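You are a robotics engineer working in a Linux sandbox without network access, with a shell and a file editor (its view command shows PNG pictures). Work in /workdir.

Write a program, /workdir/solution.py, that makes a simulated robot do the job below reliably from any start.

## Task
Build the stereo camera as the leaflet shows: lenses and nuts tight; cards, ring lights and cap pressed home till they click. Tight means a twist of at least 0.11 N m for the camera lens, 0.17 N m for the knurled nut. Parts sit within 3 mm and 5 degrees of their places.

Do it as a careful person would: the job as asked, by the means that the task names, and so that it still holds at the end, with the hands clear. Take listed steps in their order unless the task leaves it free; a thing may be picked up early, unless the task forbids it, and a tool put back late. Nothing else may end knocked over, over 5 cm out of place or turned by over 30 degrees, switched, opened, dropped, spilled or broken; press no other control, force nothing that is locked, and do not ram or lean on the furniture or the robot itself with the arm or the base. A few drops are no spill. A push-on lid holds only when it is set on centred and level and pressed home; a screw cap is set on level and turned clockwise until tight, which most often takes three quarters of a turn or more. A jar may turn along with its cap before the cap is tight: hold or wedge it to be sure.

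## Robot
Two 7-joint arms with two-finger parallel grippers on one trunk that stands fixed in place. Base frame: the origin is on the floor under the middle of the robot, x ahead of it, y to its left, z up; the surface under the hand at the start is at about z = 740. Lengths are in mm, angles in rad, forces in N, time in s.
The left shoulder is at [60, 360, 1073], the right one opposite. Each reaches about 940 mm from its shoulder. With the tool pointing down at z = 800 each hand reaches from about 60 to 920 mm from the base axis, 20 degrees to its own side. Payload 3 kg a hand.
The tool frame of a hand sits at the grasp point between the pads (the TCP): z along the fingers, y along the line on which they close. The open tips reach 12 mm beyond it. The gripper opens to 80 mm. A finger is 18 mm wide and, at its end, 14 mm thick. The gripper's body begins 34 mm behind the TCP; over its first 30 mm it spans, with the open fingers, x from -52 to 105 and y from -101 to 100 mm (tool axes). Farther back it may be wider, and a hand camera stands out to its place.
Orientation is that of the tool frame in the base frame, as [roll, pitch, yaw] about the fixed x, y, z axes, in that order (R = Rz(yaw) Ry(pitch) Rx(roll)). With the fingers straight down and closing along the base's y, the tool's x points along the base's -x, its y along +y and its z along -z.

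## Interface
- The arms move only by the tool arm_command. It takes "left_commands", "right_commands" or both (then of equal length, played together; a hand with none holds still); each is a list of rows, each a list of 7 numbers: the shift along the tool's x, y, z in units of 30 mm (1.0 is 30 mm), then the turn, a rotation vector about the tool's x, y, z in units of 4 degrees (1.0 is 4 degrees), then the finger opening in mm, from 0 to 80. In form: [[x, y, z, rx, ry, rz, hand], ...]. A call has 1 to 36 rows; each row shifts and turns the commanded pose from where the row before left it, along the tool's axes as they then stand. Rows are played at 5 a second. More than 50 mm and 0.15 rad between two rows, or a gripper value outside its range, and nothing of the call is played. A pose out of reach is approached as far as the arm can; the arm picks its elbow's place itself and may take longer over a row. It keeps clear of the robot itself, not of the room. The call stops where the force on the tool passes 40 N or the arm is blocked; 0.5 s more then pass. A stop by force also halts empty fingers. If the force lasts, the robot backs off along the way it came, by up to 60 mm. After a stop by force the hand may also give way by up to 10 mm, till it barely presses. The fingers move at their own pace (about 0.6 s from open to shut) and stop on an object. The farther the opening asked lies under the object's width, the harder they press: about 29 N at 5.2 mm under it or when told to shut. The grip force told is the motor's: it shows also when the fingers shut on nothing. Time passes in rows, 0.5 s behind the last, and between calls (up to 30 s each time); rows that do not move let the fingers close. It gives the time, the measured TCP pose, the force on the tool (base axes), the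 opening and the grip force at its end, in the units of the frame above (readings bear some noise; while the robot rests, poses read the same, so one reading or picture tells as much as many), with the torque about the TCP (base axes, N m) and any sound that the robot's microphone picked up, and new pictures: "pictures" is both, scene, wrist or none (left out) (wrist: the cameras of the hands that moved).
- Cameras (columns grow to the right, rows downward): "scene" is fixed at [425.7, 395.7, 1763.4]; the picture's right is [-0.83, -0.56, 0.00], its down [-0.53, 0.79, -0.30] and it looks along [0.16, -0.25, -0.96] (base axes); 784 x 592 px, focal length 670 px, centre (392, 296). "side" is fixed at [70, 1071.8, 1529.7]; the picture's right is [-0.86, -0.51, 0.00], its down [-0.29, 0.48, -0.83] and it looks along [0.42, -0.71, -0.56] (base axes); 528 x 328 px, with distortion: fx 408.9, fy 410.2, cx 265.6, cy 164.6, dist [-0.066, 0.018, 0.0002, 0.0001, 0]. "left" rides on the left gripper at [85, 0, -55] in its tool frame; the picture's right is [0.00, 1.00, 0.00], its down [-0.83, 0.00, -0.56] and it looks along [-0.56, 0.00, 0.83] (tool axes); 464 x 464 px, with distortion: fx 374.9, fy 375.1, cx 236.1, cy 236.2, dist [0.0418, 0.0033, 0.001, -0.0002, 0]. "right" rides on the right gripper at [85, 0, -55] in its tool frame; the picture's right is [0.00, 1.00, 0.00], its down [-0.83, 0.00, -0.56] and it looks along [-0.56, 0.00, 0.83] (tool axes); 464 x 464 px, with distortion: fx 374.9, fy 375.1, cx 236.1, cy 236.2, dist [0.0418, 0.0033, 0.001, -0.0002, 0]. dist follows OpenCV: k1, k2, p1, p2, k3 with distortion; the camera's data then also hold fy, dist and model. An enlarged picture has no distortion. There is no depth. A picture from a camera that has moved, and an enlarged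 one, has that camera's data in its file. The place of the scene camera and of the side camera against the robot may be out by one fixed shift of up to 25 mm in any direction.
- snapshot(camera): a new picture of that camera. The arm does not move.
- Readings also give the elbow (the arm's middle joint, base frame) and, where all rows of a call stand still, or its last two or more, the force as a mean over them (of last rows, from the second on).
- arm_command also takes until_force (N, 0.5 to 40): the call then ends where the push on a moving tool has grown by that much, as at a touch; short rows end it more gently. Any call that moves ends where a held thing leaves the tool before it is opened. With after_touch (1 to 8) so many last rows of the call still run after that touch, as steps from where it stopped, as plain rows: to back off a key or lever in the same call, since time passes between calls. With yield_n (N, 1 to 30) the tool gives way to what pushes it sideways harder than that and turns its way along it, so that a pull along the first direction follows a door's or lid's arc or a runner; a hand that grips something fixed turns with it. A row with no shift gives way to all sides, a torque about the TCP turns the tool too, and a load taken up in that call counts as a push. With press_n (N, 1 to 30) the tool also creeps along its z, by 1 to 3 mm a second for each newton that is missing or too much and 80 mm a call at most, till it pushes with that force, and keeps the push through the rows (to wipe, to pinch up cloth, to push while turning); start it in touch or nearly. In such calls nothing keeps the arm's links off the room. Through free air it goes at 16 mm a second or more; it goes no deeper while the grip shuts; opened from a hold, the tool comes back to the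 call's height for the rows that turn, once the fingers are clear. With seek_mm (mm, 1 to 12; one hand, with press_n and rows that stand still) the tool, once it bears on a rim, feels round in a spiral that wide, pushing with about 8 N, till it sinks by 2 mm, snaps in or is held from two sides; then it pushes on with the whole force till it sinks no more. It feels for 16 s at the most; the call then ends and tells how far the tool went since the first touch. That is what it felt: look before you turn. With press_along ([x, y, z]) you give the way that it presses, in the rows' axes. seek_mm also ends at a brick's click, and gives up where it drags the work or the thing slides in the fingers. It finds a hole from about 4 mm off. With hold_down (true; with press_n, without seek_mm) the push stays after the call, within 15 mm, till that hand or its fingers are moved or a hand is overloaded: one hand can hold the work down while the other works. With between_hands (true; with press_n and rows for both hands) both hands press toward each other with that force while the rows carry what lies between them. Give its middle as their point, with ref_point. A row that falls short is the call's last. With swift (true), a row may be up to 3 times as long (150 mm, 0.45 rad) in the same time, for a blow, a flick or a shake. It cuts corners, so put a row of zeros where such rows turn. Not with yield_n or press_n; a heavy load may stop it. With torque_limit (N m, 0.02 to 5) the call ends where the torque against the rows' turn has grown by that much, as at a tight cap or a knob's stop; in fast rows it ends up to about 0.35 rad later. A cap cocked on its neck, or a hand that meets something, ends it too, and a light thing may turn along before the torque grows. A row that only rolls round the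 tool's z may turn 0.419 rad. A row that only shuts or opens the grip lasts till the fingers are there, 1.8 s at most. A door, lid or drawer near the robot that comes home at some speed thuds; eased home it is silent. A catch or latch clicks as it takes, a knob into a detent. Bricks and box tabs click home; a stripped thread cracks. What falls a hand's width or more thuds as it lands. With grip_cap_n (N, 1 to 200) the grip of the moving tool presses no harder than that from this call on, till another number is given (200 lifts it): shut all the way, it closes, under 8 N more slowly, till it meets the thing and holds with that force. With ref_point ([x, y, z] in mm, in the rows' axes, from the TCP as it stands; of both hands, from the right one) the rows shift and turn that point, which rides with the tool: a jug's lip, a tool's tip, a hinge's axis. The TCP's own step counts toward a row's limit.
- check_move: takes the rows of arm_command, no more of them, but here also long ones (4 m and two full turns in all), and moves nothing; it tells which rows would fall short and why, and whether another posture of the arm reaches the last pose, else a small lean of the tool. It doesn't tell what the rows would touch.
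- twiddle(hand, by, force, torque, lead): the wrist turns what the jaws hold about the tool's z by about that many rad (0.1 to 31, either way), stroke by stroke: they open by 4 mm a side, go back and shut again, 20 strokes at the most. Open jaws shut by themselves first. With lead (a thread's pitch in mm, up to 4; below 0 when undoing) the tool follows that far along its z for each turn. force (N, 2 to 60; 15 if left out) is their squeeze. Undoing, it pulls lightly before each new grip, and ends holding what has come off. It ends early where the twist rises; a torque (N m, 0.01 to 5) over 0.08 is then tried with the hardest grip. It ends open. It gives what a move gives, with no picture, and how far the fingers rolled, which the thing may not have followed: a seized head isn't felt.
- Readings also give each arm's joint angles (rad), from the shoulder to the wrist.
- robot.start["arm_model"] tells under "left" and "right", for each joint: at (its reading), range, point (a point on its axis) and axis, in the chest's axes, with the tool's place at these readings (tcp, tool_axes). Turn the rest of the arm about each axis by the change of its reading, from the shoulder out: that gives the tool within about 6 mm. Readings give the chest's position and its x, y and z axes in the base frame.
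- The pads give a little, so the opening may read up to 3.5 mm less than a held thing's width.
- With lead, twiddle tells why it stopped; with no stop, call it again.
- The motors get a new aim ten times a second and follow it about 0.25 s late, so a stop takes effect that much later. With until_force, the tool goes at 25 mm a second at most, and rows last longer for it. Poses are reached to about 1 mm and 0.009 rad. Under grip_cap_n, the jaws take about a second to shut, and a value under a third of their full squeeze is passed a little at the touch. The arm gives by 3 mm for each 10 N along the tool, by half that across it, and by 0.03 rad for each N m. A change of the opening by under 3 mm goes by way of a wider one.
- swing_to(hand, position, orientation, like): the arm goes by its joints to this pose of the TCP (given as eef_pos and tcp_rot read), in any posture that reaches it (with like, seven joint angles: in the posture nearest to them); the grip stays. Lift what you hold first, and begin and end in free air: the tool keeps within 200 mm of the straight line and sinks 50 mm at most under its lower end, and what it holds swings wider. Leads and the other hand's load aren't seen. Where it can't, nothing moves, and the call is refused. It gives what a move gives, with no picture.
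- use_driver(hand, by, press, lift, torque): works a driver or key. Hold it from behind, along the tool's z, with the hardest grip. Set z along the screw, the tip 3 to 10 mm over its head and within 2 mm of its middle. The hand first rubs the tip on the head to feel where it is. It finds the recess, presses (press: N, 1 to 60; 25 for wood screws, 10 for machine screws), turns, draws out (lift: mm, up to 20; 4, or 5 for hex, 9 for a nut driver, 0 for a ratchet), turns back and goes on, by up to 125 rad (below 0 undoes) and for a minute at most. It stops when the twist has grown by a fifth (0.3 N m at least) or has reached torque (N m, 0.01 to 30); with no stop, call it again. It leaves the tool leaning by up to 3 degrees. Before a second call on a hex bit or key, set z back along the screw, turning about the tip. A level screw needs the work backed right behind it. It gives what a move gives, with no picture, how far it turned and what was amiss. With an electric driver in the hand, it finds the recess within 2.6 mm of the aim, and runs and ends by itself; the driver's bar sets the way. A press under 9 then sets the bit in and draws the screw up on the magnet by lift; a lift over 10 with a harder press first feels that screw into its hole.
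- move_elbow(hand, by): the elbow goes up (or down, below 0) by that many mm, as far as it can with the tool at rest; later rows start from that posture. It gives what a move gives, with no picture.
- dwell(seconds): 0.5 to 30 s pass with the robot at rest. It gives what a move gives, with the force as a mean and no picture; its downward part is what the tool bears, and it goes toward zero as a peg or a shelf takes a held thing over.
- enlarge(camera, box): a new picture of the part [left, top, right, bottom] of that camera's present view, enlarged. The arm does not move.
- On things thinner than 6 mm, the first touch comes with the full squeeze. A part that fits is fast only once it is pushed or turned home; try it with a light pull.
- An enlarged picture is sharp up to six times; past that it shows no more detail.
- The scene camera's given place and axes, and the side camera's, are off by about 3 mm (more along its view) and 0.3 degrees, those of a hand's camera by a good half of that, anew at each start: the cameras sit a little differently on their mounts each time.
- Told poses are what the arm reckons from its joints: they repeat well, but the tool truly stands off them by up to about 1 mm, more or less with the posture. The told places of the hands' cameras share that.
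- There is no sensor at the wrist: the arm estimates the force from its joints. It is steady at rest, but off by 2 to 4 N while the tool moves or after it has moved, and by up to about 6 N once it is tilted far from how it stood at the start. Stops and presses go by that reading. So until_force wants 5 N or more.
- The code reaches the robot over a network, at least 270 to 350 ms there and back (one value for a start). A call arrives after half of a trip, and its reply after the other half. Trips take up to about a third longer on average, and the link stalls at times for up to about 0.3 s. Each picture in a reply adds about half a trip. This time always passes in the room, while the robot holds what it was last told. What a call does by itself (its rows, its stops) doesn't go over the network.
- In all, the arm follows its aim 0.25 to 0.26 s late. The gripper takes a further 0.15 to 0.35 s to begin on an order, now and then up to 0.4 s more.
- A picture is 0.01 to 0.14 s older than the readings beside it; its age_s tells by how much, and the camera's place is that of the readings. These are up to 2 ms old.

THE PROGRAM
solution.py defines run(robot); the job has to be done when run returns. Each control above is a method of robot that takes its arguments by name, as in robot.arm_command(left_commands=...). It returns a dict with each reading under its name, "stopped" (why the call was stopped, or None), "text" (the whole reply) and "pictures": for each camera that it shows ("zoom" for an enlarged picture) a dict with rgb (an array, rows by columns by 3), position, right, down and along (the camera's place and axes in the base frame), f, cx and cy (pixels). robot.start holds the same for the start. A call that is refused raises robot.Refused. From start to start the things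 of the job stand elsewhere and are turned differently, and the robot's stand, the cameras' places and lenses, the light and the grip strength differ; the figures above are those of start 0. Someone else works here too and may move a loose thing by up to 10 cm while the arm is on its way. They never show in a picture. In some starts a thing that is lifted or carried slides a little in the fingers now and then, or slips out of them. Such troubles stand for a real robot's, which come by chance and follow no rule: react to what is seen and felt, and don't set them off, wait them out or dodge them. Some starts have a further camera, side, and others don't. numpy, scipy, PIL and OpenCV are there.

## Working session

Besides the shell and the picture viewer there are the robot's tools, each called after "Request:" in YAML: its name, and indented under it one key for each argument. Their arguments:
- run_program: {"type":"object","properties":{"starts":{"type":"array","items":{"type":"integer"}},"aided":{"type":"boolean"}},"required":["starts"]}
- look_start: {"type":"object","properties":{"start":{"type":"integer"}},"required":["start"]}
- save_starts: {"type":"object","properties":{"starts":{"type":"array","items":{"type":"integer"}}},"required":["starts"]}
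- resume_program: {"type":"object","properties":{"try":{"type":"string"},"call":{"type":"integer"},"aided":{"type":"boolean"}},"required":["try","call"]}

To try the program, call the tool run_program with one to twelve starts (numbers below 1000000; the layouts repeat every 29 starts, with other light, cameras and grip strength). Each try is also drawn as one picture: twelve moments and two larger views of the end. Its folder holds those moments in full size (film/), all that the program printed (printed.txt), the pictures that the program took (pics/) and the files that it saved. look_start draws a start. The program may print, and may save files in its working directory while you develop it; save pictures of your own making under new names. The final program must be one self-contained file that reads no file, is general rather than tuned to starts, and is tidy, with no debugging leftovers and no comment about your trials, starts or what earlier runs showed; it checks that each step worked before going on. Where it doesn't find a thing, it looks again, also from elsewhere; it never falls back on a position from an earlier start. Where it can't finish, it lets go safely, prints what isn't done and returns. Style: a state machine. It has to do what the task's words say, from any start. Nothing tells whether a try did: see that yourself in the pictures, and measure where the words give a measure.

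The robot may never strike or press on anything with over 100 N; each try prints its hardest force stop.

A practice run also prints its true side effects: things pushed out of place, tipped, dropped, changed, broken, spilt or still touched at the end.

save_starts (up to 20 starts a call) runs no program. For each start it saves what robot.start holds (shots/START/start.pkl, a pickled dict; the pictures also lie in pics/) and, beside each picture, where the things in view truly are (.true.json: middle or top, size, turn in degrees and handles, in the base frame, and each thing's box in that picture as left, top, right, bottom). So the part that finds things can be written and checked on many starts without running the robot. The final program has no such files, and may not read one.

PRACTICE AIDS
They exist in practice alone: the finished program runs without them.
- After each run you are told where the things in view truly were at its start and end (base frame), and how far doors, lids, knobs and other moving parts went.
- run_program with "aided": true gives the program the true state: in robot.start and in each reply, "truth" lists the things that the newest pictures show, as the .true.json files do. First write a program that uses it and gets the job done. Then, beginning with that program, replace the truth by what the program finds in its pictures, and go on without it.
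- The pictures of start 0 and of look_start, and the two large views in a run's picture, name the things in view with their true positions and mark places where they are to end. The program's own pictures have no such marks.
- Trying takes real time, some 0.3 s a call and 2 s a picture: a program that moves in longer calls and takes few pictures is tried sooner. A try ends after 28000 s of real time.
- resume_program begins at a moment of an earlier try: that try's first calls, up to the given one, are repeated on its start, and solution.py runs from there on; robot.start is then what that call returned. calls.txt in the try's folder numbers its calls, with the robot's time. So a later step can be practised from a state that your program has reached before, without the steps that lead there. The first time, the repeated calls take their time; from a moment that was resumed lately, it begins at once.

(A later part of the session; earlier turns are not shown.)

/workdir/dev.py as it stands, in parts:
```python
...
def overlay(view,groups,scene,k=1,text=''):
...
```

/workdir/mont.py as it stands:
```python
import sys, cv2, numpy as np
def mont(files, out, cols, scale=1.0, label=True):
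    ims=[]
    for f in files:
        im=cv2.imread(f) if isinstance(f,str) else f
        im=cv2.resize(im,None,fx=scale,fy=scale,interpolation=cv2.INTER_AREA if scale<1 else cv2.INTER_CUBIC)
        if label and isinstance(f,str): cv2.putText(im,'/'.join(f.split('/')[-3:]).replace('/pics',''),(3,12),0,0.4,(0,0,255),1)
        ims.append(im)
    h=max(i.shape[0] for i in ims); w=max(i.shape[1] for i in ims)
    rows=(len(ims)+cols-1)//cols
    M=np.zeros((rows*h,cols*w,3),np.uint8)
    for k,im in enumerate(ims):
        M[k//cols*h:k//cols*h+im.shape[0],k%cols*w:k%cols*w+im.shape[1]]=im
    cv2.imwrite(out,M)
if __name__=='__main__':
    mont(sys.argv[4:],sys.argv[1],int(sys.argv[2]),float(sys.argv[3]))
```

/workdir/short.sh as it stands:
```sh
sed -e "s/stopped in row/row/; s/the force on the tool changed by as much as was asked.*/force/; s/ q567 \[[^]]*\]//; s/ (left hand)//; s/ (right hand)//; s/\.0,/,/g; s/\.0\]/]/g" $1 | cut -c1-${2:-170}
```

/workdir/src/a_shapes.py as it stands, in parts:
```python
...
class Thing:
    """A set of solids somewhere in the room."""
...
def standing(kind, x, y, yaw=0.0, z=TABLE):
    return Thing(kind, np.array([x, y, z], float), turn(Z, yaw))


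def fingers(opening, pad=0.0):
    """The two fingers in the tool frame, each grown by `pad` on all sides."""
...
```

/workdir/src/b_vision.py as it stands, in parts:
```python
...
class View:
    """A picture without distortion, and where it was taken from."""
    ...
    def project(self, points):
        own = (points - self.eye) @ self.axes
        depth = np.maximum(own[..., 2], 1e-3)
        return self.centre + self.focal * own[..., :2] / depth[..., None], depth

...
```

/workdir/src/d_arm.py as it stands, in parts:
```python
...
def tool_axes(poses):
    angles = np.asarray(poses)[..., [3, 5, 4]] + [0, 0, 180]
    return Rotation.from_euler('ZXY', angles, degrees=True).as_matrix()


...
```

```bash
cd /workdir && for s in 87 0; do echo "--- $s"; grep -A200 "^turn" runs/016_start$s/log.txt | sed -e 's/F \[[^]]*\]//' -e "s/('base', \[[^]]*\], /b/" -e "s/(' nut', \[[^]]*\], /n/" -e 's/stopped in row/ROW/' -e 's/(left hand): the torque grew.*//' -e 's/\] \[.*//' | awk '/^limit/{printf "%s", $0; getline a; getline b; print a, b; next} {print}' | tr -s ' ' | cut -c1-130; done
```

```text
--- 87
turn 10 t 29.4 [563.0, 322.3, 779.2] -129.5 T [0.15, 0.15, 0.08] w 23.8 26.2 q567 [0.279, 0.794, -2.52
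 truth [('ed nut', [562.0, 322.0, 771.0], 96.0, 0, 763.0), ('ed nut', [659.0, 308.0, 748.0], -15.0, 0, 740.0)]
 40.3 yaw -129.1 z 777.3 Tz 0.06 w 31.9 0.2 [b89.0), n-125.0)
 49.6 yaw -129.1 z 778.4 Tz -0.02 w 31.6 0.0 [b89.0), n32.0)
 59.4 yaw -129.4 z 778.3 Tz -0.02 w 32.2 0.1 [b89.0), n-174.0)
 69.5 yaw -129.0 z 778.1 Tz -0.07 w 32.2 0.0 [b89.0), n6.0)
 79.3 yaw -129.3 z 778.6 Tz -0.15 w 32.2 0.1 [b89.0), n-174.0)
 88.8 yaw -129.3 z 778.7 Tz 0.0 w 32.2 0.1 [b89.0), n6.0)
 98.4 yaw -129.1 z 778.8 Tz -0.09 w 32.2 0.0 [b89.0), n-174.0)
limit 0.06 cap 29 turn 8 105.0 yaw -129.3 z 779.0 Tz -0.17 w 24.2 26.3 [b89.0), n110.0) None
limit 0.08 cap 29 turn 8 112.6 yaw -129.0 z 778.4 Tz -0.03 w 23.8 25.9 [b89.0), n34.0) None
limit 0.1 cap 29 turn 8 119.6 yaw -129.3 z 778.2 Tz -0.17 w 24.1 25.6 [b89.0), n-42.0) None
limit 0.12 cap 29 turn 8 126.9 yaw -129.2 z 778.3 Tz -0.14 w 23.8 26.2 [b89.0), n-117.0) None
limit 0.14 cap 29 turn 8 133.9 yaw -128.9 z 778.0 Tz 0.1 w 24.1 25.6 [b89.0), n167.0) None
limit 0.1 cap 29 turn 8 140.9 yaw -129.3 z 778.4 Tz 0.01 w 23.8 26.2 [b89.0), n94.0) None
limit 0.12 cap 29 turn 8 148.1 yaw -129.3 z 778.4 Tz 0.03 w 24.2 25.7 [b89.0), n17.0) None
limit 0.14 cap 29 turn 8 155.3 yaw -128.9 z 778.3 Tz -0.2 w 23.8 26.1 [b89.0), n-56.0) None
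limit 0.2 cap 29 turn 8 162.7 yaw -129.3 z 778.3 Tz -0.06 w 24.1 26.0 [b89.0), n-132.0) None
limit 0.3 cap 29 turn 8 170.5 yaw -129.3 z 778.1 Tz -0.18 w 23.8 26.0 [b89.0), n154.0) None
limit 0.3 cap 29 turn 8 178.4 yaw -128.9 z 778.3 Tz 0.14 w 23.8 26.1 [b89.0), n130.0) ROW 11 
limit 0.1 cap 29 turn 8 185.2 yaw -110.8 z 777.8 Tz -0.1 w 24.2 26.0 [b89.0), n130.0) ROW 9 
limit 0.13 cap 29 turn 8 192.4 yaw -128.5 z 778.6 Tz -0.09 w 23.8 26.4 [b89.0), n129.0) ROW 11 
limit 0.16 cap 29 turn 8 199.1 yaw -129.0 z 779.0 Tz -0.03 w 23.8 26.0 [b89.0), n129.0) None
limit 0.19 cap 29 turn 8 207.3 yaw -129.1 z 778.1 Tz -0.1 w 23.8 26.7 [b89.0), n128.0) ROW 11 
limit 0.22 cap 29 turn 8 214.5 yaw -128.8 z 778.7 Tz 0.12 w 23.8 26.1 [b89.0), n128.0) None
limit 0.26 cap 29 turn 8 221.5 yaw -129.3 z 779.0 Tz -0.06 w 23.6 26.1 [b89.0), n128.0) None
limit 0.1 cap 29 turn 4 226.6 yaw -53.9 z 778.3 Tz -0.22 w 24.2 26.2 [b89.0), n128.0) ROW 2 
limit 0.13 cap 29 turn 4 231.8 yaw -67.3 z 778.3 Tz -0.15 w 23.8 26.3 [b89.0), n128.0) ROW 5 
limit 0.16 cap 29 turn 4 237.2 yaw -67.4 z 778.1 Tz 0.0 w 23.8 25.5 [b89.0), n128.0) ROW 6 
limit 0.19 cap 29 turn 4 242.8 yaw -72.6 z 778.3 Tz -0.03 w 23.8 26.0 [b89.0), n128.0) ROW 6 
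limit 0.22 cap 29 turn 4 248.4 yaw -69.9 z 778.2 Tz -0.16 w 23.8 26.0 [b89.0), n127.0) ROW 6 
limit 0.26 cap 29 turn 4 258.2 yaw -129.1 z 778.1 Tz 0.14 w 23.8 25.8 [b89.0), n127.0) None
limit 0.2 cap 200 turn 4 268.3 yaw -129.2 z 779.1 Tz 0.1 w 23.6 25.7 [b89.0), n126.0) ROW 20 
limit 0.25 cap 200 turn 4 275.0 yaw -77.2 z 778.7 Tz -0.11 w 24.0 26.1 [b89.0), n126.0) ROW 7 
limit 0.3 cap 200 turn 4 284.4 yaw -128.8 z 779.8 Tz 0.23 w 23.5 26.1 [b89.0), n125.0) None
limit 0.35 cap 200 turn 4 295.1 yaw -129.5 z 779.5 Tz 0.16 w 23.4 26.2 [b89.0), n125.0) None
released 4 t 297.7 [562.0, 321.9, 889.6] -129.6 T [0.3, 0.03, -0.22] w 32.4 0.1 q567 [0.209, 1.0, -2.409
--- 0
turn 10 t 30.3 [563.3, 321.5, 777.6] -129.2 T [0.41, -0.1, -0.12] w 23.7 29.5 q567 [0.278, 0.784, -2.52
 truth [('ed nut', [563.0, 321.0, 771.0], 98.0, 0, 763.0), ('ed nut', [659.0, 308.0, 748.0], -15.0, 0, 740.0)]
 41.4 yaw -129.1 z 777.9 Tz -0.15 w 31.5 0.0 [b89.0), n-131.0)
 51.5 yaw -129.4 z 777.9 Tz -0.14 w 32.0 0.0 [b89.0), n5.0)
 61.1 yaw -129.3 z 778.4 Tz 0.12 w 31.5 0.0 [b89.0), n140.0)
 71.5 yaw -129.1 z 778.7 Tz 0.04 w 32.0 0.1 [b89.0), n-85.0)
 82.0 yaw -129.3 z 778.5 Tz -0.14 w 31.5 0.0 [b89.0), n48.0)
 92.0 yaw -129.2 z 779.0 Tz -0.13 w 32.0 0.0 [b89.0), n-175.0)
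 101.4 yaw -129.0 z 778.5 Tz -0.09 w 32.4 0.1 [b89.0), n-40.0)
limit 0.06 cap 29 turn 8 108.3 yaw -129.2 z 778.5 Tz -0.19 w 23.7 28.6 [b89.0), n-115.0) None
limit 0.08 cap 29 turn 8 115.7 yaw -129.0 z 778.2 Tz -0.01 w 24.2 29.3 [b88.0), n169.0) None
limit 0.1 cap 29 turn 8 123.5 yaw -129.6 z 778.5 Tz -0.19 w 23.7 29.0 [b88.0), n93.0) None
limit 0.12 cap 29 turn 8 130.8 yaw -129.1 z 778.8 Tz -0.03 w 24.2 29.2 [b88.0), n17.0) None
limit 0.14 cap 29 turn 8 138.1 yaw -129.4 z 778.5 Tz -0.15 w 23.7 28.9 [b88.0), n-57.0) None
limit 0.1 cap 29 turn 8 146.2 yaw -128.8 z 778.5 Tz -0.07 w 23.9 29.2 [b88.0), n-134.0) None
limit 0.12 cap 29 turn 8 154.0 yaw -113.9 z 778.2 Tz -0.02 w 23.7 29.0 [b88.0), n174.0) ROW 9 
limit 0.14 cap 29 turn 8 159.6 yaw -54.1 z 778.9 Tz -0.04 w 23.7 29.0 [b88.0), n174.0) ROW 2 
limit 0.2 cap 29 turn 8 166.5 yaw -129.3 z 777.6 Tz -0.06 w 24.2 29.0 [b88.0), n174.0) None
limit 0.3 cap 29 turn 8 174.6 yaw -129.2 z 778.9 Tz 0.12 w 23.9 29.0 [b88.0), n174.0) None
limit 0.3 cap 29 turn 8 183.2 yaw -129.1 z 778.7 Tz 0.11 w 23.9 28.8 [b88.0), n174.0) None
limit 0.1 cap 29 turn 8 188.6 yaw -54.3 z 777.9 Tz -0.07 w 23.7 29.3 [b87.0), n173.0) ROW 2 
limit 0.13 cap 29 turn 8 193.7 yaw -54.5 z 778.8 Tz -0.03 w 23.7 29.0 [b87.0), n173.0) ROW 2 
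limit 0.16 cap 29 turn 8 198.3 yaw -55.9 z 779.0 Tz -0.06 w 23.5 28.6 [b87.0), n173.0) ROW 2 
limit 0.19 cap 29 turn 8 203.0 yaw -55.4 z 778.9 Tz -0.05 w 23.5 28.9 [b87.0), n173.0) ROW 2 
limit 0.22 cap 29 turn 8 207.7 yaw -55.6 z 778.3 Tz -0.06 w 23.7 29.1 [b87.0), n173.0) ROW 2 
limit 0.26 cap 29 turn 8 214.9 yaw -129.2 z 778.6 Tz -0.03 w 23.9 29.0 [b88.0), n174.0) None
limit 0.1 cap 29 turn 4 220.6 yaw -55.3 z 778.3 Tz 0.04 w 23.5 29.3 [b86.0), n172.0) ROW 3 
limit 0.13 cap 29 turn 4 225.8 yaw -57.0 z 778.6 Tz 0.28 w 23.5 29.4 [b86.0), n172.0) ROW 3 
limit 0.16 cap 29 turn 4 230.6 yaw -54.3 z 779.2 Tz -0.09 w 23.5 29.2 [b86.0), n172.0) ROW 2 
limit 0.19 cap 29 turn 4 236.0 yaw -59.6 z 778.2 Tz 0.0 w 23.7 29.0 [b86.0), n172.0) ROW 3 
limit 0.22 cap 29 turn 4 240.8 yaw -56.3 z 778.5 Tz 0.05 w 23.5 29.1 [b86.0), n172.0) ROW 3 
limit 0.26 cap 29 turn 4 250.3 yaw -129.3 z 778.9 Tz -0.08 w 23.7 29.0 [b88.0), n174.0) None
limit 0.2 cap 200 turn 4 255.8 yaw -55.5 z 778.7 Tz 0.13 w 23.5 29.1 [b86.0), n172.0) ROW 2 
limit 0.25 cap 200 turn 4 264.6 yaw -128.7 z 778.2 Tz 0.09 w 23.9 29.2 [b87.0), n173.0) None
limit 0.3 cap 200 turn 4 270.7 yaw -67.4 z 778.5 Tz -0.05 w 23.9 28.9 [b86.0), n172.0) ROW 4 
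limit 0.35 cap 200 turn 4 279.5 yaw -128.7 z 778.6 Tz -0.06 w 23.7 28.9 [b87.0), n173.0) None
released 4 t 281.7 [562.2, 325.2, 889.5] -129.1 T [0.06, -0.08, -0.12] w 31.7 0.0 q567 [0.234, 0.99, -2.438
```

```bash
cd /workdir
grep -h "heard" runs/*/log.txt | grep -o "heard[^]]*" | sort | uniq -c; grep -h "fit measure_load" runs/015_start*/log.txt | awk 'NR%2==1' | sed -e 's/.*measure_load//' -e 's/truth.*foot//' | cut -c1-130 | head -48
```

```text
      6 heard: snap'
      1 heard: snap', "stopped in row 12 (right hand): the force on the tool changed by as much as was asked; the commanded pose now lies on the row's li"
      1 heard: snap', "stopped in row 7 (left hand): force; the commanded pose now lies on the row's line, as far along as th"
      1 heard: snap', "stopped in row 8 (left hand): force; the commanded pose now lies on the row's line, as far along as th"
 green card 1 score 1.00 n 53 moved [-0.22, -0.18, -0.1] [-0.0, -0.0, 0.01] at [557.28, 142.98, 832.2] 88.7  831.0
 blue card 1 score 0.99 n 53 moved [-0.23, -0.15, -0.06] [-0.0, -0.01, -0.01] at [559.49, 217.91, 831.94] 88.6  832.0
 projector 1 score 0.94 n 89 moved [-0.02, -0.29, -0.58] [-0.02, 0.0, 0.03] at [558.34, 180.22, 829.94] 88.6  830.0
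 cube 1 score 0.89 n 138 moved [0.13, -1.69, 0.45] [0.04, -0.0, -0.0] at [556.97, 104.24, 832.25] -1.4  832.0
 cube 1 score 0.92 n 170 moved [0.33, -1.22, 0.12] [0.07, -0.0, 0.02] at [560.5, 254.33, 831.94] -91.3  832.0
 lens 1 score 0.64 n 139 moved [-0.62, -0.75, -0.1] [0.01, -0.02, 0.0] at [555.47, 104.4, 831.5] 153.7  832.0
 lens 1 score 0.63 n 133 moved [-0.49, -0.57, -0.08] [-0.0, 0.0, 0.0] at [652.51, 206.78, 831.04] 59.6  831.0
 lens 1 score 0.76 n 138 moved [-0.2, -0.96, 0.08] [0.0, -0.0, -0.0] at [561.19, 254.19, 831.78] 137.4  832.0
 hood 1 score 0.88 n 53 moved [0.06, -0.31, 0.37] [0.1, -0.01, -0.09] at [559.03, 180.38, 832.47] 87.3  831.0
 nut 1 score 0.47 n 47 moved [0.25, -0.88, 0.05] [0.01, 0.0, -0.0] at [628.19, -80.23, 829.65] -49.7  829.0
 nut 1 score 0.46 n 52 moved [-0.39, 0.27, 0.25] [0.0, 0.0, -0.0] at [550.18, 39.44, 835.82] 15.2  836.0
 nut 1 score 0.75 n 49 moved [0.03, -2.35, 0.67] [0.0, 0.0, -0.0] at [602.84, -106.49, 830.87] -80.0  831.0
 nut 1 score 0.54 n 51 moved [-0.29, 0.12, 0.12] [0.01, 0.0, 0.0] at [547.74, 40.87, 835.49] -15.2  835.0
 nut 1 score 0.36 n 50 moved [0.31, 0.53, 1.01] [0.01, -0.0, -0.0] at [603.73, -100.63, 831.5] -80.1  832.0
 nut 1 score 0.30 n 51 moved [-0.67, 0.62, 0.85] [-0.0, -0.0, -0.0] at [547.21, 41.51, 836.62] 64.7  837.0
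 nut 1 score 0.09 n 30 moved [0.05, 0.09, 0.15] [-0.0, 0.0, 0.0] at [605.05, -100.88, 829.92] -0.2  830.0
 nut 1 score 0.43 n 50 moved [-0.52, 0.43, 0.52] [0.0, 0.0, 0.0] at [548.04, 40.85, 836.19] 64.6  836.0
 nut 1 score 0.33 n 52 moved [0.01, 0.12, 0.16] [0.0, -0.0, -0.0] at [601.64, -102.99, 829.45] -0.5  829.0
 nut 1 score 0.36 n 51 moved [-0.21, 0.01, -0.01] [0.01, 0.01, -0.0] at [547.72, 41.27, 835.66] 64.4  835.0
 nut 1 score 0.40 n 51 moved [-0.26, -0.3, -0.69] [-0.01, 0.01, 0.0] at [601.15, -101.84, 829.68] -0.5  829.0
 nut 1 score 0.39 n 50 moved [-0.7, 0.62, 0.91] [0.01, 0.0, -0.0] at [546.85, 40.99, 835.58] 64.9  836.0
 nut 1 score 0.38 n 52 moved [0.02, 0.11, 0.14] [0.0, -0.0, 0.0] at [602.87, -102.32, 830.72] 0.5  831.0
 nut 1 score 0.52 n 51 moved [-0.22, -0.04, -0.23] [-0.0, -0.0, 0.0] at [548.14, 41.34, 836.14] 64.5  835.0
 nut 1 score 0.38 n 52 moved [-0.19, -0.12, -0.32] [-0.0, 0.0, -0.0] at [599.01, -102.65, 830.52] -0.1  830.0
 nut 1 score 0.58 n 51 moved [-0.29, 0.05, -0.03] [0.0, 0.0, -0.0] at [547.59, 41.16, 835.64] 64.8  835.0
 nut 1 score 0.38 n 50 moved [-0.15, -0.17, -0.45] [-0.01, 0.0, -0.0] at [600.21, -105.28, 829.09] -0.5  829.0
 nut 1 score 0.57 n 51 moved [-0.52, 0.28, 0.29] [-0.0, -0.0, 0.0] at [547.9, 41.61, 835.76] 64.7  835.0
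 nut 1 score 0.38 n 52 moved [0.0, 0.1, 0.07] [0.0, -0.0, 0.0] at [601.45, -104.14, 830.42] 0.2  830.0
 nut 1 score 0.38 n 51 moved [-0.12, -0.16, -0.32] [-0.0, -0.0, -0.0] at [547.93, 40.57, 836.15] 64.7  836.0
 green card 1 score 0.96 n 63 moved [0.7, 0.83, 0.02] [-0.0, -0.01, -0.11] at [732.5, 79.27, 831.62] 89.3  832.0
 blue card 1 score 0.93 n 63 moved [0.12, 0.93, -0.04] [-0.0, -0.0, -0.12] at [732.5, 2.99, 831.06] 89.4  831.0
 green card 1 score 0.98 n 51 moved [-0.42, 0.69, -0.13] [0.0, -0.0, -0.09] at [701.14, 125.07, 832.67] 90.7  832.0
 blue card 1 score 0.95 n 53 moved [-0.01, 0.69, -0.04] [0.0, -0.01, -0.06] at [703.14, 48.86, 832.16] 90.9  832.0
 projector 1 score 0.99 n 82 moved [-0.21, -1.38, 0.16] [-0.0, -0.0, -0.01] at [703.36, 84.17, 832.36] -88.6  832.0
 cube 1 score 0.88 n 148 moved [0.61, -0.08, -0.24] [0.01, 0.0, 0.08] at [700.6, 160.47, 830.16] 0.8  829.0
 cube 1 score 0.88 n 135 moved [-0.04, -1.3, 0.24] [0.01, 0.0, 0.03] at [703.12, 9.02, 831.95] -88.9  832.0
 lens 1 score 0.71 n 139 moved [-0.41, 0.44, 0.74] [0.01, -0.0, -0.0] at [700.49, 160.9, 831.84] 155.7  832.0
 lens 1 score 0.59 n 137 moved [-0.44, -0.28, 0.36] [0.0, -0.0, 0.0] at [702.98, 10.04, 832.06] 140.9  832.0
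 hood 1 score 0.83 n 93 moved [0.54, -0.28, 0.78] [-0.02, -0.03, 0.0] at [580.59, 111.84, 834.09] 89.2  834.0
 hood 1 score 0.90 n 49 moved [-0.42, 1.0, 0.41] [0.03, 0.0, 0.17] at [701.5, 85.83, 832.11] 90.0  832.0
 nut 1 score 0.64 n 38 moved [0.74, -0.56, 0.89] [0.0, 0.0, -0.0] at [700.71, 225.49, 836.96] -21.8  837.0
 nut 1 score 0.84 n 47 moved [0.42, -1.4, 0.39] [-0.0, 0.0, -0.0] at [556.2, -58.32, 832.79] -39.8  833.0
 nut 1 score 0.25 n 51 moved [-0.37, 0.3, 0.42] [0.0, 0.0, -0.0] at [698.51, -54.82, 833.59] 28.0  835.0
 green card 1 score 0.93 n 59 moved [-0.15, -0.58, -0.19] [0.0, 0.0, 0.11] at [617.2, -106.83, 832.33] 85.3  832.0
 blue card 1 score 0.92 n 63 moved [0.5, -0.1, 0.27] [-0.0, -0.01, -0.03] at [611.98, -181.77, 833.69] 85.1  834.0
 projector 1 score 0.90 n 83 moved [-0.29, -0.38, 0.44] [0.06, -0.0, 0.01] at [614.25, -143.86, 833.54] 85.3  834.0
 cube 1 score 0.88 n 151 moved [-0.78, -0.41, -0.16] [0.03, -0.0, 0.01] at [617.46, -70.66, 830.84] -4.8  830.0
 cube 1 score 0.73 n 153 moved [-0.45, 1.53, 0.67] [-0.08, 0.01, -0.01] at [604.78, -219.2, 832.27] 84.7  833.0
```

```bash
cd /workdir && cat dev.py | cut -c1-200; grep -n "look\|measure_load nut\|approach nut" runs/015_start0/log.txt | grep -B1 "nut" | head -14 | cut -c1-150
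```

```text
import pickle,sys,glob,time
import numpy as np,cv2
from mont import mont
for f in sorted(glob.glob('/workdir/src/[a-y]_*.py')): exec(compile(open(f).read(),f,'exec'))
NAME={'camera base':'base','camera cube':'cube','pattern projector':'projector','camera hood':'hood','lens filter':'filter','image card':'green card','power card':'blue card','camera lens':'lens','knu
def from_truth(t): return standing(NAME[t['name']],t['centre'][0],t['centre'][1],t['yaw'],t['foot_top_z'][0])
def R5(q): return Rotation.from_euler('ZXY',[q[3],0,180+q[4]],degrees=True).as_matrix()
def dataset(s):
    d=pickle.load(open('/workdir/runs/009_start%s/data.pkl'%s,'rb'))
    things=[from_truth(t) for t in d['truth'].values()]
    return things,[(tag,h,View(p,Thing('hand',np.array(q[:3]),R5(q),fingers(80,1)+HAND_BODY[:1]))) for tag,h,q,p in d['pics']]
def overlay(view,groups,scene,k=1,text=''):
    im=cv2.resize(view.rgb[:,:,::-1],None,fx=k,fy=k,interpolation=cv2.INTER_CUBIC)
    for g in groups:
        e=Edges(view,g if isinstance(g,list) else [g],scene,3.0)
        if not len(e.points): continue
        o,w=e.nearest(1.5*e.tolerance); px=view.project(e.points)[0]
        for p,a,b in zip(px,o,w):
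            cv2.circle(im,tuple(np.rint(((p+.5)*k-.5)*16).astype(int)),16,(0,255,0) if b>.5 and abs(a)<1.3*e.tolerance else (255,0,255),-1,cv2.LINE_AA,4)
    cv2.putText(im,text,(4,18),0,.55,(0,255,255),2); return im
321:   look 39 [570.6, 480.4, 844.9, -30.0, 0.11, 0.21]
322:      fit approach nut 1 score 0.84 n 76 moved [0.44, 0.45, 0.0] [0.0, 0.0, 0.0] at [571.88, 480.21, 740.0] 0.0 truth [572.0, 481.0, 748.0] yaw 13
329:   look 40 [628.0, -79.4, 844.1, -79.67, 0.23, -0.21]
330:      fit measure_load nut 1 score 0.47 n 47 moved [0.25, -0.88, 0.05] [0.01, 0.0, -0.0] at [628.19, -80.23, 829.65] -49.7 truth [628.0, -80.0, 83
331:      fit measure_load nut 1 score 0.63 n 49 moved [0.42, -2.43, -0.84] [1.23, 0.22, 0.0] at [628.36, -81.78, 828.76] -49.7 truth [628.0, -80.0, 8
343:   look 41 [626.9, -78.2, 849.0, 60.5, -26.18, -0.08]
344:      fit approach nut 1 score 0.89 n 74 moved [-0.92, 2.28, 0.0] [0.0, 0.0, 0.0] at [627.16, -76.84, 740.0] -49.6 truth [628.0, -78.0, 748.0] yaw
351:   look 42 [550.5, 39.1, 852.8, 125.23, -26.07, -0.34]
352:      fit measure_load nut 1 score 0.46 n 52 moved [-0.39, 0.27, 0.25] [0.0, 0.0, -0.0] at [550.18, 39.44, 835.82] 15.2 truth [551.0, 38.0, 844.0]
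353:      fit measure_load nut 1 score 0.23 n 28 moved [-0.09, 0.03, 1.06] [-0.22, -0.15, 0.0] at [550.48, 39.21, 836.63] 15.2 truth [551.0, 38.0, 844
--
425:   look 57 [657.7, 309.2, 842.8, -10.0, 0.06, 0.26]
426:      fit approach nut 1 score 0.90 n 76 moved [-0.19, -0.72, 0.0] [0.0, 0.0, 0.0] at [658.66, 308.22, 740.0] 0.0 truth [659.0, 308.0, 748.0] yaw 
433:   look 58 [602.9, -104.2, 844.7, -89.99, 0.23, -0.38]
```

```bash
cd /workdir && cat > crop.py <<'EOF'
from dev import *
def load(run):
    out=[]
    for call,side,png,f,c,eye,axes,pose,w,truth in pickle.load(open('runs/%s/views.pkl'%run,'rb')):
        rgb=cv2.imdecode(png,1)
        v=View(dict(rgb=rgb,f=f,cx=c[0],cy=c[1],position=eye,right=axes[:,0],down=axes[:,1],along=axes[:,2]),Thing('hand',pose[:3],tool_axes(pose),fingers(w,1)))
        v.truth=truth; v.pose=pose; out.append(v)
    return out
def crop(v,thing,scene=(),r=70,k=3,mark=True):
    im=overlay(v,[thing] if mark else [],list(scene),k); p=v.project(thing.middle)[0]*k
    return cv2.getRectSubPix(im,(2*r*k,2*r*k),tuple(map(float,p)))
if __name__=='__main__':
    V=load('015_start0')
    T={39:(571.88,480.21,740),40:(628.19,-80.23,829.65),41:(627.16,-76.84,740),42:(550.18,39.44,835.82)}
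    mont([crop(V[i],standing('nut',p[0],p[1],0,p[2]),mark=m,r=60) for m in (0,1) for i,p in T.items()],'v/m.png',4,0.9)
EOF
python crop.py
```

```text
(no output)
```

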